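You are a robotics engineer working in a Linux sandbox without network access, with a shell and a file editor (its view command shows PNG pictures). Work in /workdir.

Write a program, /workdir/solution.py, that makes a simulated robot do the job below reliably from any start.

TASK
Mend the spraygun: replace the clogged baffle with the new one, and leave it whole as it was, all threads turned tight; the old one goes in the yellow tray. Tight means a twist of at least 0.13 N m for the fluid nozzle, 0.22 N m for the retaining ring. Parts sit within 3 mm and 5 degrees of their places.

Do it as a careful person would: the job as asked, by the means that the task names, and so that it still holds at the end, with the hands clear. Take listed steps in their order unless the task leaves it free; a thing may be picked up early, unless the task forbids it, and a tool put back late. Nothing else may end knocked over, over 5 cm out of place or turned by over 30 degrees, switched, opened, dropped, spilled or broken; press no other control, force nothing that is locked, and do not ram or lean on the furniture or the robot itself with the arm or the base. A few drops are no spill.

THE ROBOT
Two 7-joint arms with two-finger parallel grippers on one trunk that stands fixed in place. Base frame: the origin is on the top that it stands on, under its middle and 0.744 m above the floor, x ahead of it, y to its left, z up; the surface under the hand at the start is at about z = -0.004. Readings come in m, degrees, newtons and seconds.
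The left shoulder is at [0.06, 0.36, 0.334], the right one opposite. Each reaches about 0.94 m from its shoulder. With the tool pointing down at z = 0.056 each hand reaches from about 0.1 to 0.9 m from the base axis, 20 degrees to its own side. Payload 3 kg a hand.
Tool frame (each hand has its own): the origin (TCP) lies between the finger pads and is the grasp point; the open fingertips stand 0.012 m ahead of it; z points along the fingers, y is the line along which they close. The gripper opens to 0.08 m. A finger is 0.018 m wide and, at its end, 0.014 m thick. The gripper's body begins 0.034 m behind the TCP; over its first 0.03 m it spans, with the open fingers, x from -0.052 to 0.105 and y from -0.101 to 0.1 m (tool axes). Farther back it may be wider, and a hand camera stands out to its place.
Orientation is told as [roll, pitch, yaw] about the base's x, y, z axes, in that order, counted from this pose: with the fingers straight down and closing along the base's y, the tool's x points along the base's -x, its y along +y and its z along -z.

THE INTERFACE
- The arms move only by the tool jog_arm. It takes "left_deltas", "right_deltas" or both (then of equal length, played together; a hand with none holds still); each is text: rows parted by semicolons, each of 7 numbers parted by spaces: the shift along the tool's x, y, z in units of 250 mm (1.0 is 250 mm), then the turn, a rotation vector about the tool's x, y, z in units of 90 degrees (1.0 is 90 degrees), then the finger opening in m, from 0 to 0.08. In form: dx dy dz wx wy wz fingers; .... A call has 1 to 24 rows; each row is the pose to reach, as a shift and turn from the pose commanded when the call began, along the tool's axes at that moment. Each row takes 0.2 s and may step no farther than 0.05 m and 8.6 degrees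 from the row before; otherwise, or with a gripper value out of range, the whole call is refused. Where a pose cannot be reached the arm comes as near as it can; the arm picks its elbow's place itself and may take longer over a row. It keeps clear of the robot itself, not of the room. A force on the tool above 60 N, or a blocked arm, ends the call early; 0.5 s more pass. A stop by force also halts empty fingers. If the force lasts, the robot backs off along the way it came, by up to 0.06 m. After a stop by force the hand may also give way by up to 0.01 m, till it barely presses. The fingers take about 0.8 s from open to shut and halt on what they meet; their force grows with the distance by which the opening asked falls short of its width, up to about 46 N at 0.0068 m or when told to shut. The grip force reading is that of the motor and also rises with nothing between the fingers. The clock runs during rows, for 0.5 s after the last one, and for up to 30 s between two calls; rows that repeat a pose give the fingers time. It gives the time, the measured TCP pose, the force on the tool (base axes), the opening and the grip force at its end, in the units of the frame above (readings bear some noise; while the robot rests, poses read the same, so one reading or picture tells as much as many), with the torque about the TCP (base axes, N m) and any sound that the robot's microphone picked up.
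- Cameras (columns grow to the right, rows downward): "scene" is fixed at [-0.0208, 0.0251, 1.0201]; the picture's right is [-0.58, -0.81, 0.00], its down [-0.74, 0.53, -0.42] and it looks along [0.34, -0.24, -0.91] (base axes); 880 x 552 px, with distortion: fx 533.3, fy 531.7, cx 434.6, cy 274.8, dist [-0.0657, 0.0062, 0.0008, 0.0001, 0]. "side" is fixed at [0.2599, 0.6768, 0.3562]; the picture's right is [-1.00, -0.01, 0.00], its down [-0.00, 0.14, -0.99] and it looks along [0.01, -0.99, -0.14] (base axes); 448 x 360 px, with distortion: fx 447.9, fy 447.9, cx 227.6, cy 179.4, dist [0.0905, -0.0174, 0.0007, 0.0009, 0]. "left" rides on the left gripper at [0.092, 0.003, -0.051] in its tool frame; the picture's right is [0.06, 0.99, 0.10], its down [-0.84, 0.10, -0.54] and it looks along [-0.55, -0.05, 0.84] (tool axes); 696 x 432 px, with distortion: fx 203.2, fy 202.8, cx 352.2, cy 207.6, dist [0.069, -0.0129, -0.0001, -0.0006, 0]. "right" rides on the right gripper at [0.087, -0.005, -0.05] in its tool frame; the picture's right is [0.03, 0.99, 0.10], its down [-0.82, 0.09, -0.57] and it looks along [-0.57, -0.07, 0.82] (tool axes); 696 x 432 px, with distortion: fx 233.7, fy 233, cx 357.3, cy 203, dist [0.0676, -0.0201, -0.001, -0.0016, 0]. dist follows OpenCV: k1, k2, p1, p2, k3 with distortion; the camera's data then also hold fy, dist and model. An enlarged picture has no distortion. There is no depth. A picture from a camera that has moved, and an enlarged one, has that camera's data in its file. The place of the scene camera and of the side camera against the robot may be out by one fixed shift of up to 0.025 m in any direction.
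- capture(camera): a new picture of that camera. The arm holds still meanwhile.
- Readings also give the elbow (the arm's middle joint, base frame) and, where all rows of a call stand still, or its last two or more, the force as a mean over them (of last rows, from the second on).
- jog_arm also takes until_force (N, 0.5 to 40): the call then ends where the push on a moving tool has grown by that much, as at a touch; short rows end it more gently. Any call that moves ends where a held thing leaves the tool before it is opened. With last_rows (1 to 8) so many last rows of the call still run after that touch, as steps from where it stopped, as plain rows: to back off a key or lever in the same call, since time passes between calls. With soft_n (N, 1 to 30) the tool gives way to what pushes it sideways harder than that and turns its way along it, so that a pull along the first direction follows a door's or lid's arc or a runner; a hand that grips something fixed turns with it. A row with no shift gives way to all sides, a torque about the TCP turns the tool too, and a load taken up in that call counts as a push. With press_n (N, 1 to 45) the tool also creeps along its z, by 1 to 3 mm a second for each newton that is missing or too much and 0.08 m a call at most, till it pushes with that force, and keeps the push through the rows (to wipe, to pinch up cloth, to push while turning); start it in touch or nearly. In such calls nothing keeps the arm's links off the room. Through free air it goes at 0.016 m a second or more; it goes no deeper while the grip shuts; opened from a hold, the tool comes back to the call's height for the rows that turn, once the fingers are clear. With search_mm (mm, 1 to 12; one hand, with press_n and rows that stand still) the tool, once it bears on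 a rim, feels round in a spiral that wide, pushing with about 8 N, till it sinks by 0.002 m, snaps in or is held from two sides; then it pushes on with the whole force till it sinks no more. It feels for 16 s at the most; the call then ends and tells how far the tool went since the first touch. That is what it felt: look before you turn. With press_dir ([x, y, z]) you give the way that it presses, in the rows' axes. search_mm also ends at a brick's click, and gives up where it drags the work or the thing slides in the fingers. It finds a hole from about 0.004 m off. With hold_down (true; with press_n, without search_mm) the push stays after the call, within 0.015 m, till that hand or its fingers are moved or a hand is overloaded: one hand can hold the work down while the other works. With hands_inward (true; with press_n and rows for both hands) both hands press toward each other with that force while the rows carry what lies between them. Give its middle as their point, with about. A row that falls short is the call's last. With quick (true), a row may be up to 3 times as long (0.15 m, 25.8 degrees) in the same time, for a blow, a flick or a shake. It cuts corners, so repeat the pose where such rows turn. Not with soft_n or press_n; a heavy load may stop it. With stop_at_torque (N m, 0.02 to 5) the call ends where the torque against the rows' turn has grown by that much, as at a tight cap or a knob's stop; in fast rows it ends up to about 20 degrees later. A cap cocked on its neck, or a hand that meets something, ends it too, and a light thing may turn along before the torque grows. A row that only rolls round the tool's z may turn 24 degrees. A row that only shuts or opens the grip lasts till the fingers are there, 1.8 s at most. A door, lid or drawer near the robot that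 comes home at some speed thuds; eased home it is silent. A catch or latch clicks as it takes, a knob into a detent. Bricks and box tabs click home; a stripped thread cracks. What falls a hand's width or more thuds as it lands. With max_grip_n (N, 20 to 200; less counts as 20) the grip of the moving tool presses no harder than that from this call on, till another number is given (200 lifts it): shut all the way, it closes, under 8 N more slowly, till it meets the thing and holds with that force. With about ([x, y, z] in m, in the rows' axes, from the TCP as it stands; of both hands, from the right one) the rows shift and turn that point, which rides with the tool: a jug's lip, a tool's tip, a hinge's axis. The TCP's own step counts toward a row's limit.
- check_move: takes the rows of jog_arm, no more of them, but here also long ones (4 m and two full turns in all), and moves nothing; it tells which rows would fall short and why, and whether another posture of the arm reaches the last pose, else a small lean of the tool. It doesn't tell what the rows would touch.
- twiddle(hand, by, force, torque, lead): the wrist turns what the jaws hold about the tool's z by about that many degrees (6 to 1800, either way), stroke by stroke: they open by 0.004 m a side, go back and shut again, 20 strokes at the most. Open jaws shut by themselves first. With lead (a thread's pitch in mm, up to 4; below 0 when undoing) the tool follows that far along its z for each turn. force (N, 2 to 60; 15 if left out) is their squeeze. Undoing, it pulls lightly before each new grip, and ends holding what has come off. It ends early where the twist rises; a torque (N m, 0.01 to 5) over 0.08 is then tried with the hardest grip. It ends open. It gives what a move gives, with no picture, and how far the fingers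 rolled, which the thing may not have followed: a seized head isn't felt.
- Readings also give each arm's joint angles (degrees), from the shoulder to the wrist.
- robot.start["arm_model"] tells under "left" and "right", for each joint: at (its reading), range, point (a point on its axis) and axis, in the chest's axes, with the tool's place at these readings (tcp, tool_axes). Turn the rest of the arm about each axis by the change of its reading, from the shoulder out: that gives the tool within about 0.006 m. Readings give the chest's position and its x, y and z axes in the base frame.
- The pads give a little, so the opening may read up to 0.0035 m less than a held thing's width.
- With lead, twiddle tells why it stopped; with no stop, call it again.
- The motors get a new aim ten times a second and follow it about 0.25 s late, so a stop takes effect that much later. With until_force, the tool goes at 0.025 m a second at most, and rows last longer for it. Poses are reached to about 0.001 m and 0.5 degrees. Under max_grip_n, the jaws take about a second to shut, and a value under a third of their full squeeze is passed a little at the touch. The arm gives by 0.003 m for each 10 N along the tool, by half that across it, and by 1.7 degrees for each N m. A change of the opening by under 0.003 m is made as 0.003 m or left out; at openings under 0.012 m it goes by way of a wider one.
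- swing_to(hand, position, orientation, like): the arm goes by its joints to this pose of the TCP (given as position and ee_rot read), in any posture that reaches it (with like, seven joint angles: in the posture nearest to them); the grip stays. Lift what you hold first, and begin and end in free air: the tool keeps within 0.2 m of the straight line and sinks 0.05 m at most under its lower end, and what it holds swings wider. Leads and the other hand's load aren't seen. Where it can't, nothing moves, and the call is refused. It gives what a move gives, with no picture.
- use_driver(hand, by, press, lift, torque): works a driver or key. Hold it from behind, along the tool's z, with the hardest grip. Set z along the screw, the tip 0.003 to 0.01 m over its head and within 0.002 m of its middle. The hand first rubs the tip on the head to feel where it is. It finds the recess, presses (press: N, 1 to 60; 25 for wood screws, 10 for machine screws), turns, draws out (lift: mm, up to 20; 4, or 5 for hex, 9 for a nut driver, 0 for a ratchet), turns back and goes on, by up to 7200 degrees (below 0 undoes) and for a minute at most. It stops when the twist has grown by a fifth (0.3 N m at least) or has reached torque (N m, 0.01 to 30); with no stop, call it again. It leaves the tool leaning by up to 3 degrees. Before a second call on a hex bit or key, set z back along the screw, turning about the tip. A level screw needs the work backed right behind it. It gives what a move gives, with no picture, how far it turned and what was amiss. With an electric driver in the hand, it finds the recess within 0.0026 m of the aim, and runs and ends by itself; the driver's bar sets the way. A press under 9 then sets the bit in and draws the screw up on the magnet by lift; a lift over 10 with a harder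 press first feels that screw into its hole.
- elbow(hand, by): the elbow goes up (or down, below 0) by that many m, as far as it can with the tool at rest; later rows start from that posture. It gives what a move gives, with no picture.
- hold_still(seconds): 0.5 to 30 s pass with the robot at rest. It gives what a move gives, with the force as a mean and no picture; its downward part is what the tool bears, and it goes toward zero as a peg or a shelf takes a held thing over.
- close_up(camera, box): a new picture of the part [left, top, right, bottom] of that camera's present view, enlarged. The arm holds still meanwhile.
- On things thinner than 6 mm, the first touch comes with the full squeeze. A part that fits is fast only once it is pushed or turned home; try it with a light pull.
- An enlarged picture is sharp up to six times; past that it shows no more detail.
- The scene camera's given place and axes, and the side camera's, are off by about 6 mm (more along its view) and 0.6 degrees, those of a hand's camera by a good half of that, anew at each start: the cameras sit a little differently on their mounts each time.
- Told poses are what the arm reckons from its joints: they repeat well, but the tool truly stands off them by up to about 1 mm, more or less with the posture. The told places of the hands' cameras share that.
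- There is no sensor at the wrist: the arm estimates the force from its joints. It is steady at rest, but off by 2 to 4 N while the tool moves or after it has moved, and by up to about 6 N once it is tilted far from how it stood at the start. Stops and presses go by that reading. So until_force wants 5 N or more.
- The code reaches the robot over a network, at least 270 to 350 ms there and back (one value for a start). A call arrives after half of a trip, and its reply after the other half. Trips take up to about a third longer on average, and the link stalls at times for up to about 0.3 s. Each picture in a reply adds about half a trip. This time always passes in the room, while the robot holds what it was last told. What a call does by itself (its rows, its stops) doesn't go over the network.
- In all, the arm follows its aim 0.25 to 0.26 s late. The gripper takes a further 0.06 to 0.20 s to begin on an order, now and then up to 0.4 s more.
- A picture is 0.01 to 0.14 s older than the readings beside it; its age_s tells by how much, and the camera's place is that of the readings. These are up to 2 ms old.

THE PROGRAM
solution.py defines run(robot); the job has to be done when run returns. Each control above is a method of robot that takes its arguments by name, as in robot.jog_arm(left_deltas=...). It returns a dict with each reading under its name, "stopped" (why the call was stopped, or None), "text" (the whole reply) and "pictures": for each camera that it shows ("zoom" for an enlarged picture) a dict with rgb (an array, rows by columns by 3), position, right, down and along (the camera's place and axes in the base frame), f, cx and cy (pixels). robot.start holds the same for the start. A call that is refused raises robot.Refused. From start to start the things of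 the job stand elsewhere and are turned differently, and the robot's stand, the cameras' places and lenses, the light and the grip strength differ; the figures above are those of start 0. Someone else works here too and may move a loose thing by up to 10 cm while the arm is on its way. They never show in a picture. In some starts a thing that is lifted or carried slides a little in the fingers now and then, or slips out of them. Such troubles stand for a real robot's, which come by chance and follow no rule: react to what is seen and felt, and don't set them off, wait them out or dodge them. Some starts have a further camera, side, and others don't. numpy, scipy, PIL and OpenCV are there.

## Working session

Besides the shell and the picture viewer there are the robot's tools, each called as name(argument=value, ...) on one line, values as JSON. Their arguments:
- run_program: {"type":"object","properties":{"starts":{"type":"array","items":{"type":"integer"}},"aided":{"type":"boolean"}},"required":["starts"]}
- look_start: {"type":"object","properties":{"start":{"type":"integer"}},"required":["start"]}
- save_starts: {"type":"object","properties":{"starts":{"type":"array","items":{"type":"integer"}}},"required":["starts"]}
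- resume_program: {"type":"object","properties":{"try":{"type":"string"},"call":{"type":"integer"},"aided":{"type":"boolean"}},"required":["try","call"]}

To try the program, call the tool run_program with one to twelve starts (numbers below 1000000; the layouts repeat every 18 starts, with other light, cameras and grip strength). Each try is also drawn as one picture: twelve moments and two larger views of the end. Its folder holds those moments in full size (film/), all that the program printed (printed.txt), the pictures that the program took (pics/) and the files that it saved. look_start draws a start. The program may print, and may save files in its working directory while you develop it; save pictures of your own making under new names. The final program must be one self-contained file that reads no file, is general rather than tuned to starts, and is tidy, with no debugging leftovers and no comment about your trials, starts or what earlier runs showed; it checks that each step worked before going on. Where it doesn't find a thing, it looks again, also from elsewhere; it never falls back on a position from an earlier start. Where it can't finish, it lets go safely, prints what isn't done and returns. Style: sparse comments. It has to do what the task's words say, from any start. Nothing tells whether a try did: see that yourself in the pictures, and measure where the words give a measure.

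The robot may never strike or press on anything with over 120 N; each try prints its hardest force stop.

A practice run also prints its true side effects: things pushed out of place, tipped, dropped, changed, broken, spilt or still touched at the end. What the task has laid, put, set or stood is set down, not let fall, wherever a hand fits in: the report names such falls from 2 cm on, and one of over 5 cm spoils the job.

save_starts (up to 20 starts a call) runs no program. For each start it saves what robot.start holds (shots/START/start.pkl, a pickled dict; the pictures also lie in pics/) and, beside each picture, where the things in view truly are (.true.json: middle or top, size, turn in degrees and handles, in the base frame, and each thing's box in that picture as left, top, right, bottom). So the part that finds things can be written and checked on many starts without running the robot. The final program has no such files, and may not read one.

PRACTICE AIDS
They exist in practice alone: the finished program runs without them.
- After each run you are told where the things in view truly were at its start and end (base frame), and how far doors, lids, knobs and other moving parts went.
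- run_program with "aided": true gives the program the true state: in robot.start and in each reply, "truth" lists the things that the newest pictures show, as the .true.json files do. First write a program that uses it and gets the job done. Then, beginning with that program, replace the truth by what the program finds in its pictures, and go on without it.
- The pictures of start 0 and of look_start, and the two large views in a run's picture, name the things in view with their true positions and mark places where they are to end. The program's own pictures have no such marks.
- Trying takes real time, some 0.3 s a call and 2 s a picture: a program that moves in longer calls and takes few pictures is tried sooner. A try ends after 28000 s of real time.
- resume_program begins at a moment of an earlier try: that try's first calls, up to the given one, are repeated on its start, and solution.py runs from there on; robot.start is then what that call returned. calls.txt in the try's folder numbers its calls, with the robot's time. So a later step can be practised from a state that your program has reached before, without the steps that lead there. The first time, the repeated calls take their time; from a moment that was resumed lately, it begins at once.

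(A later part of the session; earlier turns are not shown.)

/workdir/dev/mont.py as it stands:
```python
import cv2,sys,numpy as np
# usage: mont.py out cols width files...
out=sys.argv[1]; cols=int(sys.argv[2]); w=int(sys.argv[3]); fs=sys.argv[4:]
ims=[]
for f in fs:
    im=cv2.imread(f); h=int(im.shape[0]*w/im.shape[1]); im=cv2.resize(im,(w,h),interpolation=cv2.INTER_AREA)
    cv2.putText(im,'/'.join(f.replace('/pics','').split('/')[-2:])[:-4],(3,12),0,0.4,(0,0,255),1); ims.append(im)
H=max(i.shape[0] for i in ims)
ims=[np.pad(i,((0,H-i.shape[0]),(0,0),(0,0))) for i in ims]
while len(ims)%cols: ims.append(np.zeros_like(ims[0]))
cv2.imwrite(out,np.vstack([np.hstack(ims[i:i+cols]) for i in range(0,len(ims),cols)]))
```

```bash
cd /workdir && sed -n 165,187p dev/src/g_job.py && sed -n 234,362p dev/src/g_job.py && sed -n 424,716p dev/src/g_job.py
```

```text
        part.seen_as(seen.body)
        return True

    def sight_in_hand(self, arm, within):
        """Between the fingers, the load can only slide and pitch."""
        part, colour = arm.load, arm.load.colour._replace(brightness=(0, 9))
        view = arm.camera.in_tool_frame(arm.camera.close_up(arm.carried(part.hold).middle, part.hold.reach + within))
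        ray, fingers = unit(part.hold.middle - view.origin), finger_solids(arm.width)
        guesses = [part.hold.moved(ray * depth, Y_AXIS * pitch) for depth, pitch in
                   grid([*np.arange(0, 0.6 * within, 0.004), -0.004], [0, -8, 8, -16, 16, -28, 28])]
        slid = spot(view, guesses, colour, within, ray, 0.002, (1, 8, 3), fingers).body
        slid = polish(view, squared_up(slid), colour, Y_AXIS, 0.5 * MM, (0.3, 4, 1), fingers)
        kept = surest([polish(view, hold, colour, X_AXIS, 0.1 * MM, (0.3, 1, 1), fingers)
                       for hold in (part.spun(part.hold) if part.thread else [part.hold])])
        return slid if slid.support > kept.support + 0.06 else kept

    def look_in_hand(self, arm):
        for within, least in ((0.01, SEEN), (0.028, CLEAR)):
            seen = self.sight_in_hand(arm, within)
            if seen.support > least:
                arm.load.hold = seen.body
                return

    """Somewhere to put a part: it may be set down at these leans, and goes in by depth."""

    leans, depth, slack = (0, -12, 12, -24, 24, -34, 34), 0.0, 0.004

    def __init__(self, eyes, part, cost=0):
        self.eyes, self.bench, self.part, self.cost = eyes, eyes.bench, part, cost

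    def neighbours(self):
        return []

    def yaws(self, hold, tilt):
        return YAWS

    def pose(self, hold, point, yaw, tilt):
        axes = tool_axes(make_pose(point, yaw, tilt))
        lift = self.part.shape.radius * hold.scale * MM * np.hypot(*(axes @ hold.axes[:, 2])[:2])
        return make_pose(point + UP * lift - axes @ hold.on_axis(self.part.foot), yaw, tilt)

    def way(self, pose):
        return way_to(pose, 0.016, 0.05)

    def ways(self, arm, hold):
        tilts = [wrap(upright_tilt(hold) + lean) for lean in self.leans]
        tilts = [tilt for tilt in tilts if abs(tilt) < 88 and abs(tilt) <= abs(tilts[0]) + 0.1]
        angles = [(yaw, tilt) for tilt in tilts for yaw in self.yaws(hold, tilt)]
        return ((point, [self.way(self.pose(hold, point, *pair)) for pair in angles]) for point in self.points(arm))

    def expected(self, held):
        """How the part will stand once it is let go."""
        foot = held.on_axis(self.part.foot)
        foot[2] -= self.part.shape.radius * held.scale * MM * np.sin(np.radians(held.lean))
        axes = turn(unit(np.cross(held.axes[:, 2], UP)) * held.lean) @ held.axes
        return Body(held.shape, foot - UP * self.part.foot * held.scale * MM, axes, held.scale)


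class OnTable(Place):
    room, choices = 0.13, 2

    def points(self, arm):
        bench, spots = self.bench, self.eyes.spots
        tall = bench.gun_solids() + bench.easel + MAST + PEDESTALS
        cost = np.linalg.norm((spots - bench.gun.origin)[:, :2], axis=1)
        for solids, height, wanted in ((tall, 0.05, self.room), (bench.solids([self.part]) + FOOTPLATES, 0.005, 0.075)):
            room = np.min([solid.distance(spots + UP * height) for solid in solids], axis=0)
            cost += 8 * np.maximum(wanted - room, 0)
        cost += 5 * np.maximum(np.abs(np.linalg.norm((spots - arm.chain.points[0])[:, :2], axis=1) - 0.5) - 0.15, 0)
        cost += 5 * np.maximum(0.14 - spots[:, 0], 0) + [bench.in_tray(spot) for spot in spots]
        for _ in range(self.choices):
            best = spots[cost.argmin()]
            cost += np.linalg.norm(spots - best, axis=1) < 0.4 * self.room
            yield best

    def confirm(self, arm, point):
        view = self.eyes.capture(arm.camera)
        tones = view.tones(plan_grid(point, 0.022, 0.022, point[2]))
        if (tones[..., 1] > 0.3).mean() > 0.15 or tones[..., 2].std() > 0.2 * tones[..., 2].mean():
            self.eyes.spots = self.eyes.spots[np.linalg.norm(self.eyes.spots - point, axis=1) > 0.05]

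    def holds(self, body):
        return not self.bench.on_gun(body)


class Elsewhere(OnTable):
    def __init__(self, eyes, part):
        super().__init__(eyes, part)
        self.origin = part.body.origin

    def holds(self, body):
        return level_gap(body.origin, self.origin) > 0.03


class Lying(OnTable):
    room, choices = 0.2, 4

    def __init__(self, eyes, part, leans, cost=0):
        super().__init__(eyes, part, cost)
        self.leans = leans

    def pose(self, hold, point, yaw, tilt):
        held = in_frame(hold, 0, tool_axes(make_pose(point, yaw, tilt)).T)
        return make_pose(point - [*held.middle[:2], held.bottom], yaw, tilt)

    def expected(self, held):
        return held


class OnItsSide(Lying):
    """The part lies with its top toward a side from which a leaning hand can take it, to stand it up."""

    def __init__(self, eyes, part, cost):
        super().__init__(eyes, part, (90, -90, 75, -75, 105, -105, 50, -50, 40, -40), cost)
        self.open_sides = lru_cache(self.open_sides)

    def open_sides(self, *point):
        hands = self.eyes.hands
        ways = [self.way(make_pose(point + UP * 0.014, *angles)) for angles in grid(YAWS, [min(TILTS), max(TILTS)])]
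        return np.array([bearing(-tool_axes(way[0])[:, 2]) for arm in hands.arms
                         for _, way in hands.ranked(arm, ways, FULL_OPENING / 2, [self.part], point, len(ways))])

    def ways(self, arm, hold):
        self.leans = sorted(self.leans, key=lambda lean: (abs(lean) != 90, abs(wrap(upright_tilt(hold) + lean))))
        for point, ways in super().ways(arm, hold):
            tops, sides = [bearing(tool_axes(way[0]) @ hold.axes[:, 2]) for way in ways], self.open_sides(*point)
            yield point, [way for way, top in zip(ways, tops) if np.any(np.abs(wrap(sides - top)) < 8)]


class InTray(Place):
    def points(self, arm):
        if self.bench.tray is None:
            self.eyes.find_tray()
        tray = self.bench.tray
        return [self.bench.floor(tray.centre + tray.axes @ (along, across, 0))
                for across, along in grid([0, -0.016, 0.016], [0, -0.022, 0.022])]

    def confirm(self, arm, point):
        bench, tray = self.bench, self.bench.tray
        seen = bench.find_tray([self.eyes.capture(arm.camera)], point)
        if not seen or level_gap(bench.tray.centre, tray.centre) > 0.02:
            self.eyes.find_tray()
        else:
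            bench.tray = tray

    def holds(self, body):
        return self.bench.in_tray(body.middle, 0.008) and body.bottom < self.bench.table + 0.012


class InRest(Place):
    """The nozzle stands with its stem in the hole of another thing."""


class Job:
    ATTEMPTS = 9

    def __init__(self, robot):
        self.troubles = (Trouble, robot.Refused)
        self.bench = Bench()
        self.hands = Hands(robot, self.bench)
        self.eyes = Eyes(robot, self.bench, self.hands)

    def opening(self, part, anyhow=False):
        return 2 * part.body.reach + 0.006 if anyhow else part.width * self.bench.scale * MM + 0.013

    def grasp(self, part, yaw, tilt, short=0.0):
        """The way in to a grip on a part; a leaning hand may stop short of its middle."""
        body, axes = part.body, tool_axes(make_pose(UP, yaw, tilt))
        slant = np.arccos(np.clip(axes[:, 2] @ body.axes[:, 2], -1, 1))
        tip = CAP_OVER_RING if part is self.bench.cap and self.bench.ring in self.bench.fitted() else part.tip
        pad = body.on_axis(tip) + body.axes[:, 2] * PAD_HALF * (1 + 0.25 * abs(np.sin(2 * slant)))
        if body.lean > 50 and part is not self.bench.nozzle:
            pad = body.on_axis(min(6 if body.lean > 135 else 14, part.shape.high / 2))
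        if self.bench.on_gun(body):
            return OnGun(self.eyes, part).way(make_pose(pad - PAD_MIDDLE * axes[:, 2], yaw, tilt))
        lowest = PAD_HALF * np.abs(axes[2]).sum()
        pad[2] = max(pad[2], self.bench.floor(pad)[2] + lowest + 0.0022)
        pad -= short * unit(axes[:, 2].round(6) * [1, 1, 0])
        return way_to(make_pose(pad - PAD_MIDDLE * axes[:, 2], yaw, tilt), 0.016, 0.05)

    def grasps(self, part, tilts, anyhow=False):
        """The grips on a part, the cheapest first. Where room is short, the most hopeful ones are varied finely."""
        body, hands = part.body, self.hands
        aligned = 15 < body.lean < 165 and not anyhow
        yaws = [bearing(body.axes[:, 2]) + side for side in (0, 180)] if aligned else YAWS
        arms = [arm for arm in hands.arms if arm.gun or not self.bench.on_gun(body)]

        def rated(arm, angles, short=0.0, **options):
            ways = [self.grasp(part, yaw, tilt, short) for yaw, tilt in angles]
            ways = hands.ranked(arm, ways, self.opening(part, anyhow), self.bench.stacked(part), body.middle, **options)
            return [Grasp(cost + hands.switching(arm) + short / MM * 6, arm, way, short) for cost, way in ways]

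        grasps = [grasp for arm in arms for grasp in rated(arm, grid(yaws, tilts))]
        if all(grasp.cost > EASY for grasp in grasps):
            changes = grid([0] if aligned else [-5, 0, 5], [-7, -5, -2.5, 0, 3, 6] if len(tilts) > 1 else [0])
            for arm in arms:
                hopeful = rated(arm, grid(yaws, tilts), each=4, least=-0.018 if anyhow else -0.012)[:8]
                angles = [grasp.way[0][3:] + change for grasp in hopeful for change in changes]
                grasps += [grasp for short in (0, 0.004, 0.008)[:2 + anyhow] for grasp in rated(arm, angles, short)]
        return sorted(grasps, key=lambda grasp: grasp.cost)

    def setting(self, arm, hold, place):
        """The cheapest way to set a held part down at a place."""
        best = Setting(np.inf, None, place, None)
        skip = [place.part] + place.neighbours()
        for rank, (point, ways) in enumerate(place.ways(arm, hold)):
            extra = place.cost + 15 * rank ** 0.5
            if best.cost < extra:
                break
            for cost, way in self.hands.ranked(arm, ways, self.opening(place.part), skip, point, 1):
                tilt, lean = way[0][4], wrap(way[0][4] - upright_tilt(hold), 90)
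                cost += extra + 4 * abs(lean) + 12 * max(0, abs(tilt) - 50)
                if cost < best.cost:
                    best = Setting(cost, way, place, point)
        return best

    def plan(self, part, places, tilts):
        """The cheapest grip from which a part can be set down at one of the places, with that way and the hold."""
        best, lowest, known = None, np.inf, {}
        for grasp in self.grasps(part, tilts):
            hold = hold_at(part.body, grasp.way[-1][:3], tool_axes(grasp.way[-1]))
            if not places:
                return grasp, None, hold
            for place in places:
                key = grasp.arm, place, round(upright_tilt(hold) / 4), round(place.yaws(hold, 0)[0])
                if grasp.cost + place.cost < lowest:
                    known[key] = known.get(key) or self.setting(grasp.arm, hold, place)
                    if grasp.cost + known[key].cost < lowest:
                        lowest, best = grasp.cost + known[key].cost, (grasp, known[key].way, hold)
        return best

    def reach_for(self, part, places, tilts):
        for _ in range(8):
            plan = self.plan(part, places, tilts)
            if plan is None:
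                break
            grasp, onward, hold = plan
            grasp.arm.open(min(grasp.arm.opening, self.opening(part)))
            if self.hands.travel(grasp.arm, grasp.way, onward, part, hold):
                return grasp
        if not self.bench.on_gun(part.body) and not self.fetch(part):
            self.drag(part)
        raise Trouble(f"no good grip was found on the {part.name}")

    def carry(self, arm, places):
        for _ in range(8):
            best = Setting(np.inf, None, None, None)
            for place in places:
                if place.cost < best.cost:
                    best = min(best, self.setting(arm, arm.load.hold, place), key=lambda setting: setting.cost)
            if best.way is None:
                break
            if self.hands.travel(arm, best.way):
                return best
        raise Trouble(f"no way was found to set the {arm.load.name} down")

    def close_in(self, part, places, tilts=TILTS):
        """Brings open fingers round a part, with a last look from just above it."""
        _, arm, way, short = self.reach_for(part, places, tilts)
        before = part.body
        if self.hands.sees(arm, arm.pose, before.middle, self.bench.solids(self.bench.stacked(part))):
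            if not self.eyes.look_at(part, arm) or np.linalg.norm(part.body.middle - before.middle) > 0.008:
                raise Trouble(f"the {part.name} has been moved")
        if part.thread and OnGun(self.eyes, part).holds(part.body):
            part.body = Body(part.shape, [*arm.gun.origin[:2], part.body.origin[2]], scale=self.bench.scale)
        way = self.grasp(part, *way[-1][3:], short)
        arm.open(self.opening(part))
        self.descend(arm, way)
        return arm, way

    def descend(self, arm, way):
        arm.move(way[0], stride=0.01)
        if not (arm.ease_to(way[1], 0.005) and arm.ease_to(way[2], 0.004)):
            self.hands.failures.append((arm, way[2]))
            raise Trouble("the fingers met something on their way down")
        arm.settle(way[2])

    def recentre(self, arm, part, pose):
        """The hand wanders over the strokes of a twiddle, and its wrist can run out of room."""
        arm.open(self.opening(part))
        arm.move(at_height(pose, max(pose[2], arm.point[2])), stride=0.004)
        if arm.point[2] > pose[2] + MM:
            arm.ease_to(pose, 0.002)

    def comes_away(self, arm, part):
        arm.shut(part.grip)
        return not arm.feel(shifted(arm.pose, UP * 0.008), 0.001, 9)

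    def unscrew(self, arm, part, pose):
        """A part can catch at the very end of its thread; a quarter turn forward frees it."""
        thread = part.thread
        undone = (part.body.origin - self.bench.seat(part, arm.gun).origin)[2] / MM
        pose = shifted(pose, -UP * undone * MM)
        for _ in range(10):
            if undone > thread.length - 0.8 and self.comes_away(arm, part):
                return
            rolled, stopped = arm.twiddle(by=-1080, force=60, lead=-thread.pitch)
            undone += thread.pitch * rolled / 360
            if "come off" in stopped:
                return
            if arm.point[2] > pose[2] + (thread.length + 4) * MM:
                break
            if "too hard" in stopped and undone > 1:
                arm.twiddle(by=90, force=25, lead=thread.pitch)
            elif rolled < 500:
                self.recentre(arm, part, shifted(pose, UP * min(undone, thread.length) * MM))
        raise Trouble(f"the {part.name} did not come off its thread")

    def pick(self, part, places):
        threaded = part.thread and OnGun(self.eyes, part).holds(part.body)
        arm, way = self.close_in(part, places, (0,) if threaded else TILTS)
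        hold = hold_at(part.body, arm.point, arm.axes)
        if threaded:
            self.unscrew(arm, part, way[2])
        elif abs(arm.shut(part.grip) - part.width * self.bench.scale * MM) > 0.004:
            raise Trouble(f"the fingers did not close on the {part.name}")
        self.lift(arm, part, hold, way)

    def lift(self, arm, part, hold, way):
        arm.load, part.hold, part.body, part.fallen = part, hold, None, False
        start = arm.pose
        arm.move(shifted(start, way[1][:3] - way[2][:3]), shifted(start, way[0][:3] - way[2][:3]), stride=0.006)

    def lower(self, arm, place, pose):
        """Lowers the load till it bears on something; tells whether that is as deep as it should go."""
        entry = shifted(pose, UP * (place.depth + 0.004))
        if not arm.ease_to(entry, 0.005):
            return False
        arm.settle(entry)
        for _ in range(3):
            touched = arm.feel(shifted(pose, -UP * (place.slack + 0.004)), 0.0015 + place.depth / 40)
            if arm.point[2] < pose[2] + place.slack:
                return touched
            arm.move(at_height(pose, arm.point[2] + 0.002))
        if place.depth:
            arm.stand(8, press_n=9, search_mm=3, press_dir=(-UP @ arm.axes).round(3).tolist())
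        return arm.point[2] < pose[2] + place.slack

    def put(self, arm, places):
        part = arm.load
        self.eyes.look_in_hand(arm)
        _, way, place, point = self.carry(arm, places)
        place.confirm(arm, point)
        near = [other for other in place.points(arm) if level_gap(other, point) < 0.012]
        if not near:
            raise Trouble(f"the place for the {part.name} has changed")
        lean = way[0][4] - upright_tilt(part.hold)
        self.eyes.look_in_hand(arm)
        tilt = wrap(upright_tilt(part.hold) + lean)
        if abs(tilt - way[0][4]) > 8:
            raise Trouble(f"the {part.name} has turned in the fingers")
        yaw = way[0][3] + min((wrap(yaw - way[0][3]) for yaw in place.yaws(part.hold, tilt)), key=abs)
        self.set_down(arm, place, place.way(place.pose(part.hold, near[0], yaw, tilt)))

    def set_down(self, arm, place, way):
        part = arm.load
        arm.move(way[0], stride=0.01)
        if not (arm.ease_to(way[1], 0.005) and self.lower(arm, place, way[2])):
            self.hands.failures.append((arm, way[2]))
            arm.move(at_height(arm.pose, max(way[1][2], arm.point[2])), way[0], stride=0.006)
            raise Trouble(f"the {part.name} did not go into its place")
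        part.body = place.expected(arm.carried(part.hold))
        place.cost *= 2.5
        arm.open(arm.width + 0.013)
        arm.move(way[1], way[0], stride=0.012)

    def fetch(self, part):
        """Moves a part that no proper grip reaches into the open: by any grip, and lying as it does."""
        for _, arm, way, _ in self.grasps(part, TILTS, anyhow=True)[:8]:
            arm.open(self.opening(part, anyhow=True))
            if self.hands.travel(arm, way):
                self.descend(arm, way)
                arm.shut(part.grip)
                self.lift(arm, part, in_frame(part.body, arm.point, arm.axes), way)
                setting = self.carry(arm, [Lying(self.eyes, part, [way[0][4] - upright_tilt(part.hold)])])
                self.set_down(arm, setting.place, setting.way)
                return True
        return False

    def drags(self, part):
        """(cost, arm, way) for dragging a part toward more room under one fingertip of the open jaws."""
        body, hands, presses, drags = part.body, self.hands, [], []
        top = np.array([*body.middle[:2], body.world(part.shape.creases[0])[:, 2].max()])
        rim = 0.9 * part.shape.radius * body.scale * MM * (abs(wrap(body.lean, 180)) < 15)
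        for yaw, tilt, side in grid(YAWS, TILTS, [-1, 1]):
            fingertip = (-PAD_HALF * np.sign(tilt), side * (FULL_OPENING / 2 + 0.007), PAD_MIDDLE + PAD_HALF)
            point = top - tool_axes(make_pose(top, yaw, tilt)) @ fingertip
            for spot_on_top in [point] + [point + rim * heading(yaw + 90 * i) for i in range(4) if rim]:
                presses.append(way_to(make_pose(spot_on_top, yaw, tilt), 0.008, 0.05))
        sweeps = self.bench.ways_out(part)
        for arm in hands.arms:
            ways = [way + [shifted(way[-1], sweep / 2), shifted(way[-1], sweep)]
                    for _, way in hands.ranked(arm, presses, FULL_OPENING, [part], top) for sweep in sweeps]
            drags += [(cost + 300 * self.bench.crampedness(body.middle + way[4][:3] - way[2][:3]), arm, way)
                      for cost, way in hands.ranked(arm, ways, FULL_OPENING, [part], top, len(sweeps))]
        return sorted(drags, key=lambda drag: drag[0])

    def drag(self, part):
        for _, arm, way in self.drags(part)[:8]:
            arm.open()
            if self.hands.travel(arm, way):
                if arm.ease_to(way[1], 0.005):
                    if arm.feel(shifted(way[2], -UP * 0.0035), 0.0015):
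                        arm.move(shifted(arm.pose, -UP * 0.0012))
                    start = arm.pose
                    arm.feel(at_height(way[4], start[2]), 0.003, 20)
                    part.body = part.body.moved(arm.pose[:3] - start[:3])
                    arm.move(at_height(arm.pose, way[1][2]), way[1], way[0], stride=0.01)
                return

    def bring(self, part, *places):
        """Takes a part to one of the places, by way of others if need be, till it is seen there.

        One that has merely fallen there is set down properly.
        """
        hands, stopovers, tries = self.hands, self.stopovers(part), 0
        for attempts_left in range(self.ATTEMPTS, -1, -1):
            try:
                if not hands.working.load:
                    self.eyes.locate(part)
                    if any(place.holds(part.body) for place in places) and not (part.fallen and attempts_left > 4):
                        return
                    if not attempts_left:
                        break
                    tries = 0
                    self.pick(part, [*places, *stopovers])
                tries += 1
                self.put(hands.working, [*places, *stopovers] if tries % 3 else stopovers)
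            except self.troubles as trouble:
                self.recover(trouble)
        raise Trouble(f"the {part.name} could not be brought to its place")

    def stopovers(self, part):
        """Places from which a part can be taken anew, with a better grip."""
        bench, eyes = self.bench, self.eyes
        rests = [InRest(eyes, rest, 300) for rest in (bench.block, bench.old)]
        return ((rests if part is bench.nozzle else [OnTable(eyes, part, 200)])
                + [OnGun(eyes, part, 300), OnItsSide(eyes, part, 600)])

    def recover(self, trouble):
        print(f"{trouble}; trying again")
        try:
            self.hands.back_off()
        except self.troubles as further:
            print(further)
```

```bash
cd /workdir && sed -n 140,225p runs/045_start203/calls.txt | cut -c1-200
```

```text
140 364.2 s jog_arm
141 364.5 s capture
142 365.1 s close_up
143 366.0 s close_up
144 368.1 s jog_arm
145 371.2 s jog_arm
146 372.8 s jog_arm
147 373.8 s jog_arm
148 375.4 s jog_arm
149 376.5 s jog_arm
150 379.3 s jog_arm
151 379.7 s close_up
152 380.8 s check_move
153 386.1 s jog_arm
154 386.4 s capture
155 386.9 s close_up
156 387.8 s close_up
157 390.1 s jog_arm
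158 393.0 s jog_arm
159 394.1 s jog_arm
160 395.8 s jog_arm
161 396.9 s jog_arm
162 399.3 s jog_arm
163 399.6 s close_up
164 400.6 s close_up
165 402.1 s check_move
166 407.7 s jog_arm
167 409.0 s jog_arm
168 409.3 s capture
169 409.8 s close_up
170 410.9 s close_up
171 412.7 s jog_arm
172 415.8 s jog_arm
173 416.9 s jog_arm
174 418.4 s jog_arm
175 419.5 s jog_arm
176 421.9 s jog_arm
177 422.3 s close_up
178 423.3 s close_up
179 424.8 s check_move
180 430.4 s jog_arm
181 433.3 s jog_arm
182 433.7 s capture
183 434.2 s close_up
184 435.2 s close_up
185 437.2 s jog_arm
186 440.2 s jog_arm
187 441.2 s jog_arm
188 442.8 s jog_arm
189 443.8 s jog_arm
190 446.3 s jog_arm
191 446.6 s close_up
192 447.7 s close_up
193 449.2 s check_move
194 451.3 s jog_arm
195 451.6 s capture
196 452.1 s close_up
197 453.1 s close_up
198 454.6 s check_move
199 457.1 s jog_arm
200 457.4 s capture
201 457.9 s close_up
202 459.0 s close_up
203 460.5 s check_move
204 464.2 s jog_arm
205 464.5 s capture
206 465.1 s close_up
207 466.1 s close_up
208 468.2 s jog_arm
209 471.1 s jog_arm
210 472.2 s jog_arm
211 473.7 s jog_arm
212 474.7 s jog_arm
213 477.2 s jog_arm
214 477.5 s close_up
215 478.6 s close_up
216 480.2 s check_move
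217 485.7 s jog_arm
218 486.1 s capture
219 486.6 s close_up
220 487.6 s close_up
221 489.8 s jog_arm
222 493.1 s jog_arm
223 494.1 s jog_arm
224 495.2 s jog_arm
225 496.6 s jog_arm
```

```bash
cd /workdir && P=runs/045_start203/pics; python3 dev/mont.py /tmp/m.png 3 600 $P/124_zoom.png $P/133_zoom.png $P/136_right.png $P/137_zoom.png $P/146_zoom.png $P/149_zoom.png; for f in 124_zoom 133_zoom 136_right 146_zoom; do cat $P/$f.json | tr -d '\n ' | cut -c1-400; echo; done; sed -n 118,141p runs/045_start203/calls.txt
```

```text
{"position":[0.3033,-0.1726,0.2774],"right":[-0.9986,-0.0346,-0.0397],"down":[-0.0498,0.8657,0.4981],"along":[0.0171,0.4994,-0.8662],"f":952.2,"cx":314.5,"cy":60.2,"age_s":0.027}

{"position":[0.3022,-0.172,0.278],"right":[-0.9984,-0.0346,-0.0437],"down":[-0.0518,0.868,0.4939],"along":[0.0209,0.4954,-0.8684],"f":554.2,"cx":327.4,"cy":-132.3,"age_s":0.041}

{"position":[0.2081,0.0555,0.1305],"right":[-0.8492,-0.5265,-0.0416],"down":[-0.4756,0.7282,0.4936],"along":[-0.2296,0.439,-0.8687],"f":186.1,"cx":355.9,"cy":216.8,"fy":186.3,"dist":[0.0985,-0.0179,-0.0,-0.0004,0],"model":"radial","age_s":0.045}

{"position":[0.2079,0.0546,0.1303],"right":[-0.8491,-0.5268,-0.0386],"down":[-0.4746,0.7289,0.4934],"along":[-0.2318,0.4373,-0.869],"f":766.3,"cx":325.3,"cy":101.8,"age_s":0.039}

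118 317.0 s jog_arm
119 318.1 s jog_arm
120 320.3 s jog_arm
121 321.5 s jog_arm
122 323.8 s jog_arm
123 324.1 s close_up
124 328.3 s check_move
125 331.2 s jog_arm
126 331.5 s close_up
127 336.2 s check_move
128 336.6 s check_move
129 342.1 s jog_arm
130 342.4 s close_up
131 344.3 s jog_arm
132 347.1 s jog_arm
133 348.9 s jog_arm
134 350.7 s jog_arm
135 354.0 s jog_arm
136 354.5 s close_up
137 355.4 s close_up
138 356.8 s check_move
139 362.5 s jog_arm
140 364.2 s jog_arm
141 364.5 s capture
```

View /tmp/m.png

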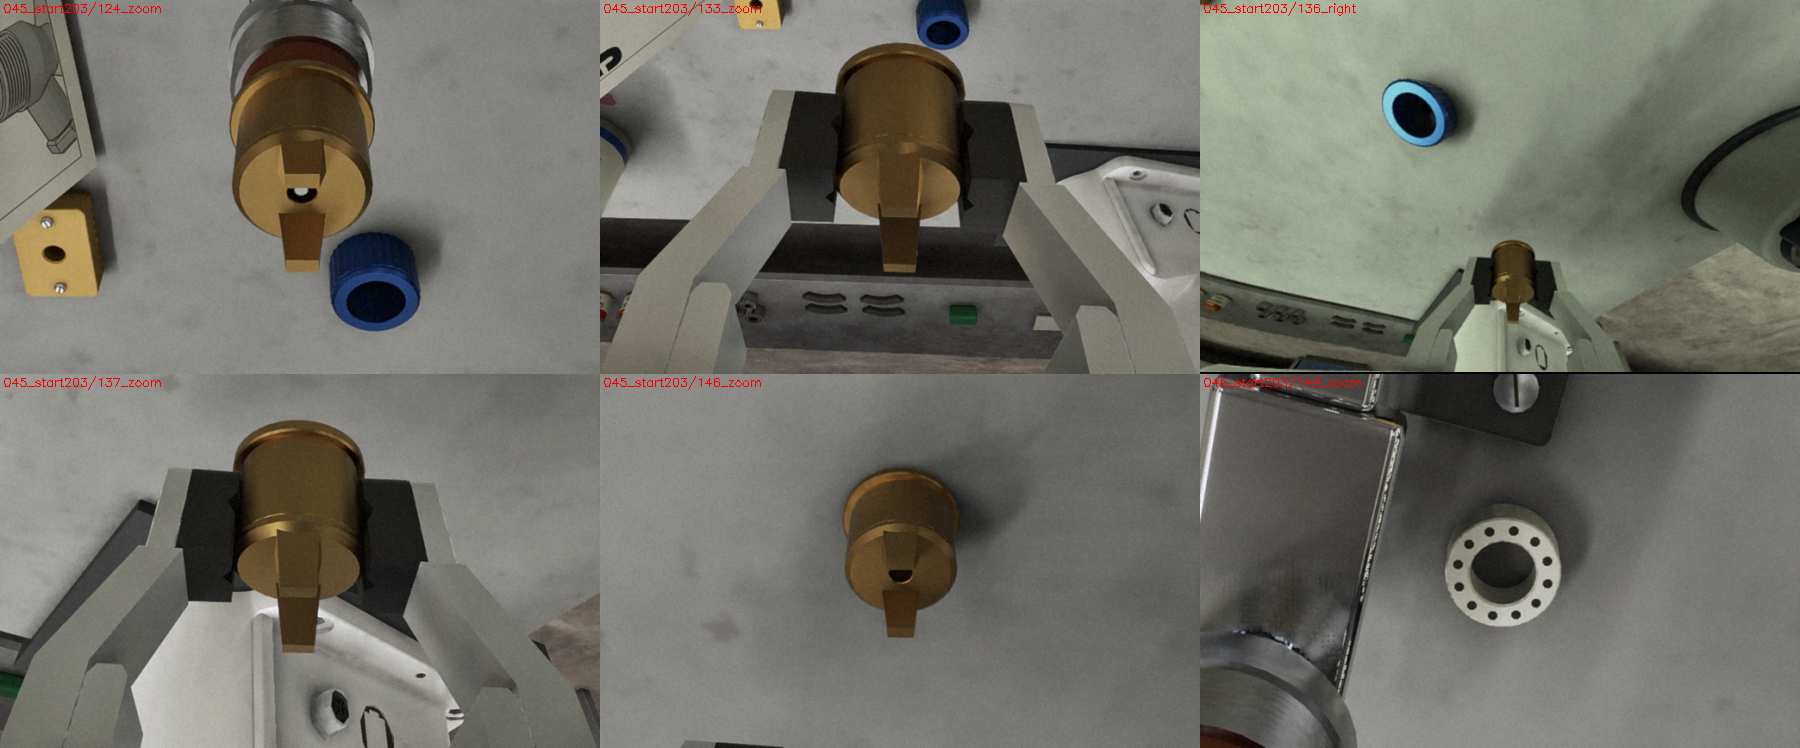

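```bash
cd /workdir && P=runs/045_start203/pics; python3 dev/mont.py /tmp/m.png 3 600 $P/154_zoom.png $P/161_zoom.png $P/162_zoom.png $P/166_right.png $P/167_zoom.png $P/177_zoom.png $P/180_right.png $P/181_zoom.png $P/190_zoom.png; for f in 154_zoom 161_zoom 166_right 177_zoom 180_right 190_zoom; do cat $P/$f.json | tr -d '\n ' | cut -c1-400; echo; done
```

```text
{"position":[0.124,-0.0682,0.0729],"right":[0.0802,0.9956,-0.0486],"down":[0.5273,-0.0011,0.8497],"along":[0.8459,-0.0938,-0.5251],"f":814.8,"cx":317.4,"cy":173.3,"age_s":0.04}

{"position":[0.1237,-0.0688,0.0735],"right":[0.0788,0.9952,-0.0591],"down":[0.5331,0.008,0.846],"along":[0.8424,-0.0981,-0.5299],"f":837.4,"cx":316.7,"cy":-192.1,"age_s":0.044}

{"position":[0.322,0.0452,0.074],"right":[-0.9984,-0.0069,-0.0566],"down":[-0.0515,0.5326,0.8449],"along":[0.0242,0.8464,-0.5321],"f":186.1,"cx":355.9,"cy":216.8,"fy":186.3,"dist":[0.0985,-0.0179,-0.0,-0.0004,0],"model":"radial","age_s":0.041}

{"position":[0.3233,0.0329,0.0621],"right":[-0.9986,-0.0116,-0.0511],"down":[-0.0495,0.5297,0.8468],"along":[0.0173,0.8481,-0.5295],"f":814.8,"cx":323.9,"cy":-288.7,"age_s":0.024}

{"position":[0.4423,0.2181,0.0949],"right":[0.2756,-0.9599,-0.0504],"down":[-0.6634,-0.2279,0.7128],"along":[-0.6957,-0.163,-0.6996],"f":186.1,"cx":355.9,"cy":216.8,"fy":186.3,"dist":[0.0985,-0.0179,-0.0,-0.0004,0],"model":"radial","age_s":0.045}

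{"position":[0.4512,0.2223,0.0877],"right":[0.2858,-0.9568,-0.0527],"down":[-0.735,-0.2542,0.6286],"along":[-0.6149,-0.141,-0.7759],"f":1006.2,"cx":326.7,"cy":-633.8,"age_s":0.034}
```

View /tmp/m.png

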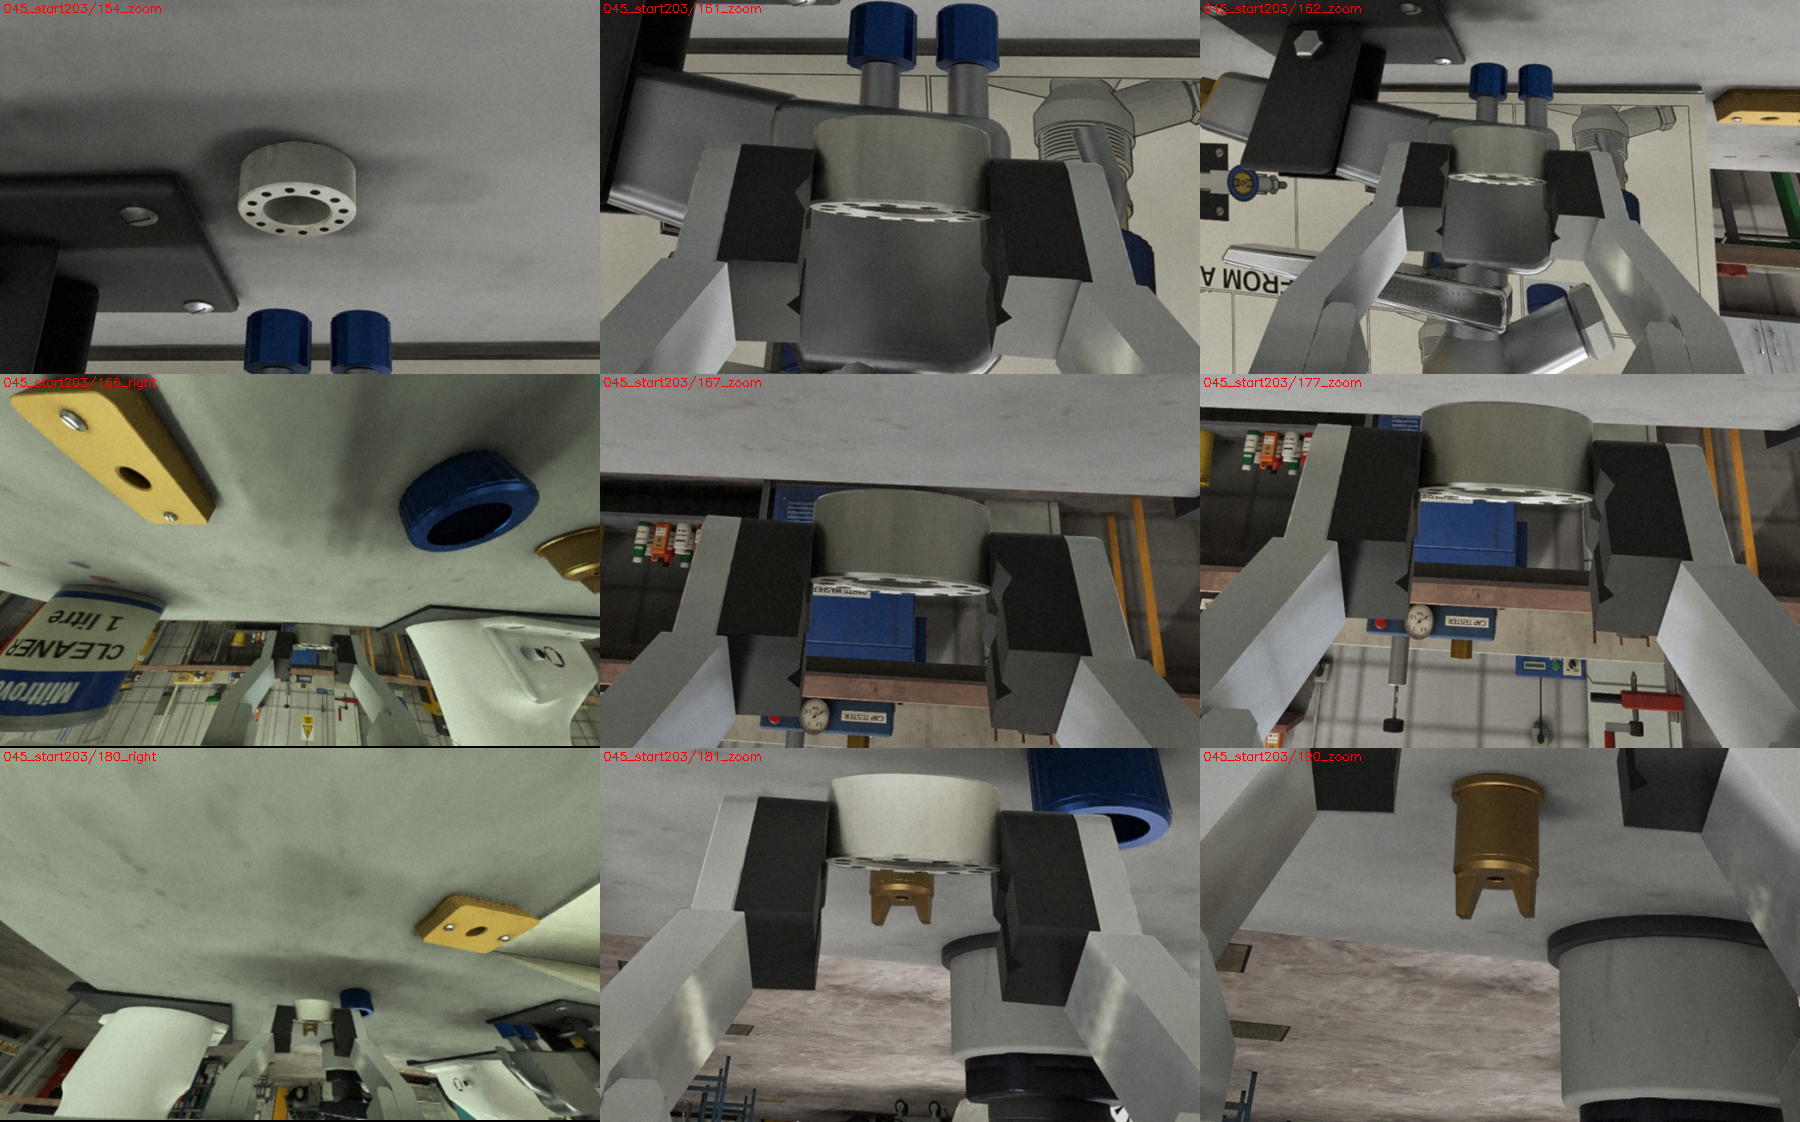

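```bash
cd /workdir && cat dev/src/c_fitting.py && cat dev/debug.py && python3 dev/build.py dev/debug.py
```

```text
# ---------------------------------------------------------------- fitting shapes to pictures

def direction_code(x, y):
    """Four numbers for a line's normal; the product of two codes is 1 for parallel lines, 0 on average."""
    double = (x + 1j * y) ** 2 / np.maximum(x * x + y * y, 1e-18)
    return (np.stack([double.real, double.imag, (double ** 2).real, (double ** 2).imag], -1) / 2 ** 0.5).astype("f4")


class Edges:
    """A view's edges, thinned, with strengths from 0 to 1."""

    def __init__(self, view, contrast=0.02):
        self.view = view
        image = cv2.GaussianBlur(np.log(view.rgb.astype(np.float32) + 25), (0, 0), 0.8)
        gx, gy = (cv2.Scharr(image, cv2.CV_32F, *order, scale=1 / 32) for order in ((1, 0), (0, 1)))
        normal = np.sqrt(((gx + 1j * gy) ** 2).mean(-1))
        size = np.abs(normal)
        ridge = (size / (cv2.dilate(size, np.ones((3, 3))) + 1e-9)) ** 3
        strength = ridge * size ** 2 / (size ** 2 + contrast ** 2)
        self.field = direction_code(normal.real, normal.imag) * strength[..., None]

    def outline(self, points, tangents):
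        uv = self.view.project(points)
        along = unit(self.view.project(points + tangents * 0.1 * MM) - uv)
        return uv, along[..., ::-1] * [1, -1]

    def across(self, uv, normals, offsets):
        """How well an edge is borne out at each offset along its normal."""
        places = np.clip(uv[:, None] + normals[:, None] * offsets[:, None], -9, 9999).astype(np.float32)
        codes = cv2.remap(self.field, places, None, cv2.INTER_LINEAR)
        return np.maximum((codes * direction_code(*normals.T)[:, None]).sum(-1), 0)

    def of_body(self, body, screens=()):
        points, tangents = body.edges(self.view, screens)
        return self.outline(body.world(points), tangents @ body.axes.T)

    def support(self, body, screens=()):
        """The share of a body's edges that the picture bears out.

        Those of every direction have to show, and those on every side and in the middle.
        """
        uv, normals = self.of_body(body, screens)
        if len(uv) <= 20:
            return 0.0
        borne = self.across(uv, normals, np.linspace(-1, 1, 5)).max(1)
        compass, offsets = np.array([heading(angle)[:2] for angle in range(0, 360, 30)]).T, uv - uv.mean(0)
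        radii = np.linalg.norm(offsets, axis=1)
        groups = np.column_stack([(normals @ compass) ** 4, offsets @ compass > 0, radii < np.percentile(radii, 33)])
        return min(borne.mean(), 1.4 * (borne @ groups / (groups.sum(0) + 1e-6)).min())

    def search(self, bodies, within, screens=(), blur=1.0):
        """Slides each body across the line of sight; gives (score, moved body, body), the best first."""
        field = cv2.GaussianBlur(self.field, (0, 0), blur) * (1 + 2 * blur ** 2) ** 0.5
        found = []
        for body in bodies:
            uv, normals = self.of_body(body, screens)
            if len(uv) < 20:
                continue
            low = np.floor(uv.min(0)).astype(int)
            cells = np.rint(uv - low).astype(int)
            stamp = np.zeros((*(cells.max(0)[::-1] + 1), 4), np.float32)
            np.add.at(stamp, (cells[:, 1], cells[:, 0]), direction_code(*normals.T) / (len(uv) + 20))
            pixel = self.view.range_to(body.middle) / self.view.focal[0]
            n = int(within / pixel) + 1
            padded = cv2.copyMakeBorder(field, n, n, n, n, cv2.BORDER_CONSTANT)
            window = padded[low[1]:low[1] + stamp.shape[0] + 2 * n, low[0]:low[0] + stamp.shape[1] + 2 * n]
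            _, score, _, place = cv2.minMaxLoc(cv2.matchTemplate(window, stamp, cv2.TM_CCORR))
            found.append((score, body.moved(self.view.axes[:, :2] @ (np.array(place) - n) * pixel), body))
        return sorted(found, key=lambda item: -item[0])


def refine(scene, spreads, blurs=(3, 2, 2, 1.4, 1.4, 1, 1, 0.8, 0.8), screens=(), start=None):
    """Adjusts the numbers x, known to within their spreads, till the bodies lie on the pictures' edges.

    scene(x) lists (edges, view, body).
    """
    spreads = np.maximum(spreads, 1e-9)
    x = np.zeros(len(spreads)) if start is None else start / spreads
    for blur in blurs:
        offsets = np.linspace(-2.5 * blur, 2.5 * blur, 2 * int(4 * blur) + 3)
        nudged = [scene((x + 0.01 * step) * spreads) for step in np.eye(len(x))]
        terms = []
        for i, (edges, view, body) in enumerate(scene(x * spreads)):
            edges.view = view
            points, tangents = body.edges(view, screens)
            if len(points):
                uv, normals = edges.outline(body.world(points), tangents @ body.axes.T)
                moves = np.array([other[i][1].project(other[i][2].world(points)) - uv for other in nudged])
                terms.append((edges, uv, normals, (moves * normals).sum(-1).T / 0.01))
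        step = np.zeros(len(x))
        for _ in range(4):
            matrix, pull = np.eye(len(x)), -x - step
            for edges, uv, normals, slopes in terms:
                votes = edges.across(uv + normals * (slopes @ step)[:, None], normals, offsets) ** 2
                votes *= np.exp(-0.5 * (offsets / blur) ** 2) * (offsets[1] - offsets[0])
                total = votes.sum(1)
                weights = total / (total + 0.3) / (2 * blur) ** 2
                matrix += slopes.T @ (slopes * weights[:, None])
                pull += slopes.T @ (weights * (votes @ offsets) / (total + 1e-9))
            step += np.linalg.solve(matrix, pull)
        x = x + step
    for edges, view, _ in scene(x * spreads):
        edges.view = view
    return x * spreads


Sighting = namedtuple("Sighting", "support body edges")
NOTHING = Sighting(0.0, None, None)


def surest(sightings):
    return max(sightings, key=lambda sighting: sighting.support)


def polish(view, rough, colour, normal, give, twists, screens=()):
    """Fits a body that may slide within a plane, leave it by about give, turn by about the twists, and spin."""
    pixel = max(rough.reach / 120, 0.2 * MM, view.range_to(rough.middle) / 1800)
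    near, frame = view.facing(rough.middle, 1.25 * rough.reach, pixel), np.linalg.svd([normal])[2]
    edges = Edges(near, contrast=0.01)

    def adjusted(x):
        return rough.moved(x[:3] @ frame, x[3:6] + x[6] * rough.axes[:, 2])

    body = adjusted(refine(lambda x: [(edges, near, adjusted(x))], [give, 0.004, 0.004, *twists, 10], screens=screens))
    skin = body.world(body.shape.skin[body.shape.seen(body.shape.skin, body.local(view.origin))])
    shade = np.clip(np.median(near.rgb / near.grey), 0.6, 1)
    coloured = colour.mask(near.tones(skin[None]) / [1, 1, shade]).mean()
    shown = len(body.edges(near, screens)[0]) / max(1, len(body.edges(near, ())[0]))
    return Sighting(edges.support(body, screens) * min(1, 0.3 + 2.5 * coloured) * min(1, 2 * shown), body, edges)


def spot(view, guesses, colour, within, normal, give, twists, screens=()):
    """The best fit of any of the guesses, within some distance of them. The first guess is the likeliest."""
    middle, reach = guesses[0].middle, guesses[0].reach
    apart = max(np.linalg.norm(guess.middle - middle) for guess in guesses)
    pixel = max(reach / 55, 0.35 * MM, view.range_to(middle) / 1800)
    coarse = Edges(view.facing(middle, 1.3 * reach + within + apart, pixel))
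    sightings = [Sighting(0.0, guesses[0], coarse)]
    alike = [guess for guess in guesses if guess.axes[:, 2] @ guesses[0].axes[:, 2] > 0.999]
    for _, body, guess in coarse.search(guesses, within, screens)[:4] + coarse.search(alike, 0.002, screens)[:1]:
        ray = unit(body.middle - view.origin)
        body = body.moved(ray * ((guess.middle - body.middle) @ normal) / (ray @ normal))
        sightings.append(polish(view, body, colour, normal, give, twists, screens))
    return surest(sightings)


import time as _time, os as _os
np.set_printoptions(precision=1,suppress=True,linewidth=200)
_os.makedirs('fit',exist_ok=True)
_dbg=open('debug.txt','w'); _R=[None]
def _say(*a): print('[%d]'%_R[0].n,*a,file=_dbg,flush=True)
_print=print
def print(*a,**k):
    _print(*a,**k)
    if 'file' not in k: _say('##',*a)
_spot=spot
def spot(view,guesses,colour,within,normal,give,twists,screens=()):
    t=_time.process_time(); r=_spot(view,guesses,colour,within,normal,give,twists,screens); b=r.body
    name={id(RING_SHAPE):'ring',id(CAP_SHAPE):'cap',id(NOZZLE_SHAPE):'nozzle',id(BAFFLE_SHAPE):'baffle',id(BLOCK_SHAPE):'block'}.get(id(b.shape),'head')
    import sys; who=sys._getframe(1).f_code.co_name
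    _say(who,name,'sup %.2f'%r.support,'o',b.origin*1000,'d',(b.origin-guesses[0].origin)*1000,'lean %.1f yaw %.1f s %.3f rng %.2f n %d t %.1f'%(upright_tilt(b) if 'hand' in who else b.lean,b.yaw,b.scale,view.range_to(b.middle),len(guesses),_time.process_time()-t))
    e=r.edges; im=np.clip(e.view.rgb,0,255).astype(np.uint8)[...,::-1]; k=400/im.shape[0]
    im=cv2.resize(im,(400,400),interpolation=cv2.INTER_CUBIC); uv,n=e.of_body(b,screens)
    if len(uv):
        for p,q in zip((uv+.5)*k-.5,e.across(uv,n,np.linspace(-1,1,5)).max(1)): cv2.circle(im,(int(p[0]*16),int(p[1]*16)),8,(0,255,0) if q>.4 else (0,0,255),-1,cv2.LINE_AA,4)
    cv2.putText(im,'%.2f'%r.support,(3,395),0,0.6,(255,0,255),2)
    cv2.imwrite('fit/%04d_%s_%s.jpg'%(_R[0].n,name,who.split('_')[-1]),im)
    _R[0].note('spot',name=name,who=who,support=r.support,body=(b.origin,b.axes,b.scale),cam=(view.origin,view.axes,view.grey),guess=(guesses[0].origin,guesses[0].axes))
    return r
def _trace(cls,name,fmt):
    f=getattr(cls,name)
    def g(self,*a,**k):
        t=_time.process_time(); r=f(self,*a,**k)
        m=fmt(self,a,k,r)
        if m is not None: _say(name,*m,*(['t %.1f'%(_time.process_time()-t)] if _time.process_time()-t>1 else []))
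        return r
    setattr(cls,name,g)
_P=lambda p:np.r_[p[:3]*1000,p[3:]]
_trace(Arm,'twiddle',lambda s,a,k,r:(s.side,k,r,s.point*1000,'w %.1f'%(s.width*1000)))
_trace(Arm,'shut',lambda s,a,k,r:(s.side,'w %.1f'%(r*1000),s.read('grip_force'),s.point*1000))
_trace(Arm,'feel',lambda s,a,k,r:(s.side,'TOUCH',(s.point-a[0][:3])*1000,s.read('force')) if r else None)
_trace(Job,'lower',lambda s,a,k,r:(type(a[1]).__name__,r,'off',(a[0].point-a[2][:3])*1000,_P(a[2])))
_trace(Job,'reach_for',lambda s,a,k,r:(a[0].name,r.arm.side,round(r.cost),r.short,_P(r.way[-1]),r.arm.joints))
_trace(Eyes,'measure_head',lambda s,a,k,r:(a[0].side,len(a[1]),r and (r.origin*1000,round(r.yaw,1),round(r.scale,3)),_P(a[0].camera.correction)))
_trace(Eyes,'take_stock',lambda s,a,k,r:('table %.1f gun %.1f'%(s.bench.table*1000,s.bench.gun.yaw),_P(s.cameras[0].correction),'easel',[(e.centre*1000,round(bearing(e.axes[:,0]))) for e in s.bench.easel[1:]]))
_trace(Bench,'find_tray',lambda s,a,k,r:(r,r and (s.tray.centre*1000,round(bearing(s.tray.axes[:,0])))))
_trace(Hands,'travel',lambda s,a,k,r:None if r else ('FAILED',a[0].side,_P(s.failures[-1][1]),_R[0].last['text'][:200] if 'short' in _R[0].last['text'] else 'model'))
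_trace(Arm,'can_follow',lambda s,a,k,r:None if r else (s.side,_P(a[0][-1]),len(a[0]),_R[0].last['text'].split('(',1)[-1][:80]))
_trace(Job,'carry',lambda s,a,k,r:(type(r.place).__name__,round(r.cost),_P(r.way[-1])))
_trace(Eyes,'look_in_hand',lambda s,a,k,r:('=> o',a[0].load.hold.origin*1000,'lean %.1f'%upright_tilt(a[0].load.hold)))
def run(robot):
    _R[0]=_Logged(robot); _run(_R[0]); _say('cpu',_time.process_time())
_trace(Job,'fetch',lambda s,a,k,r:(a[0].name,))
2336 lines
```

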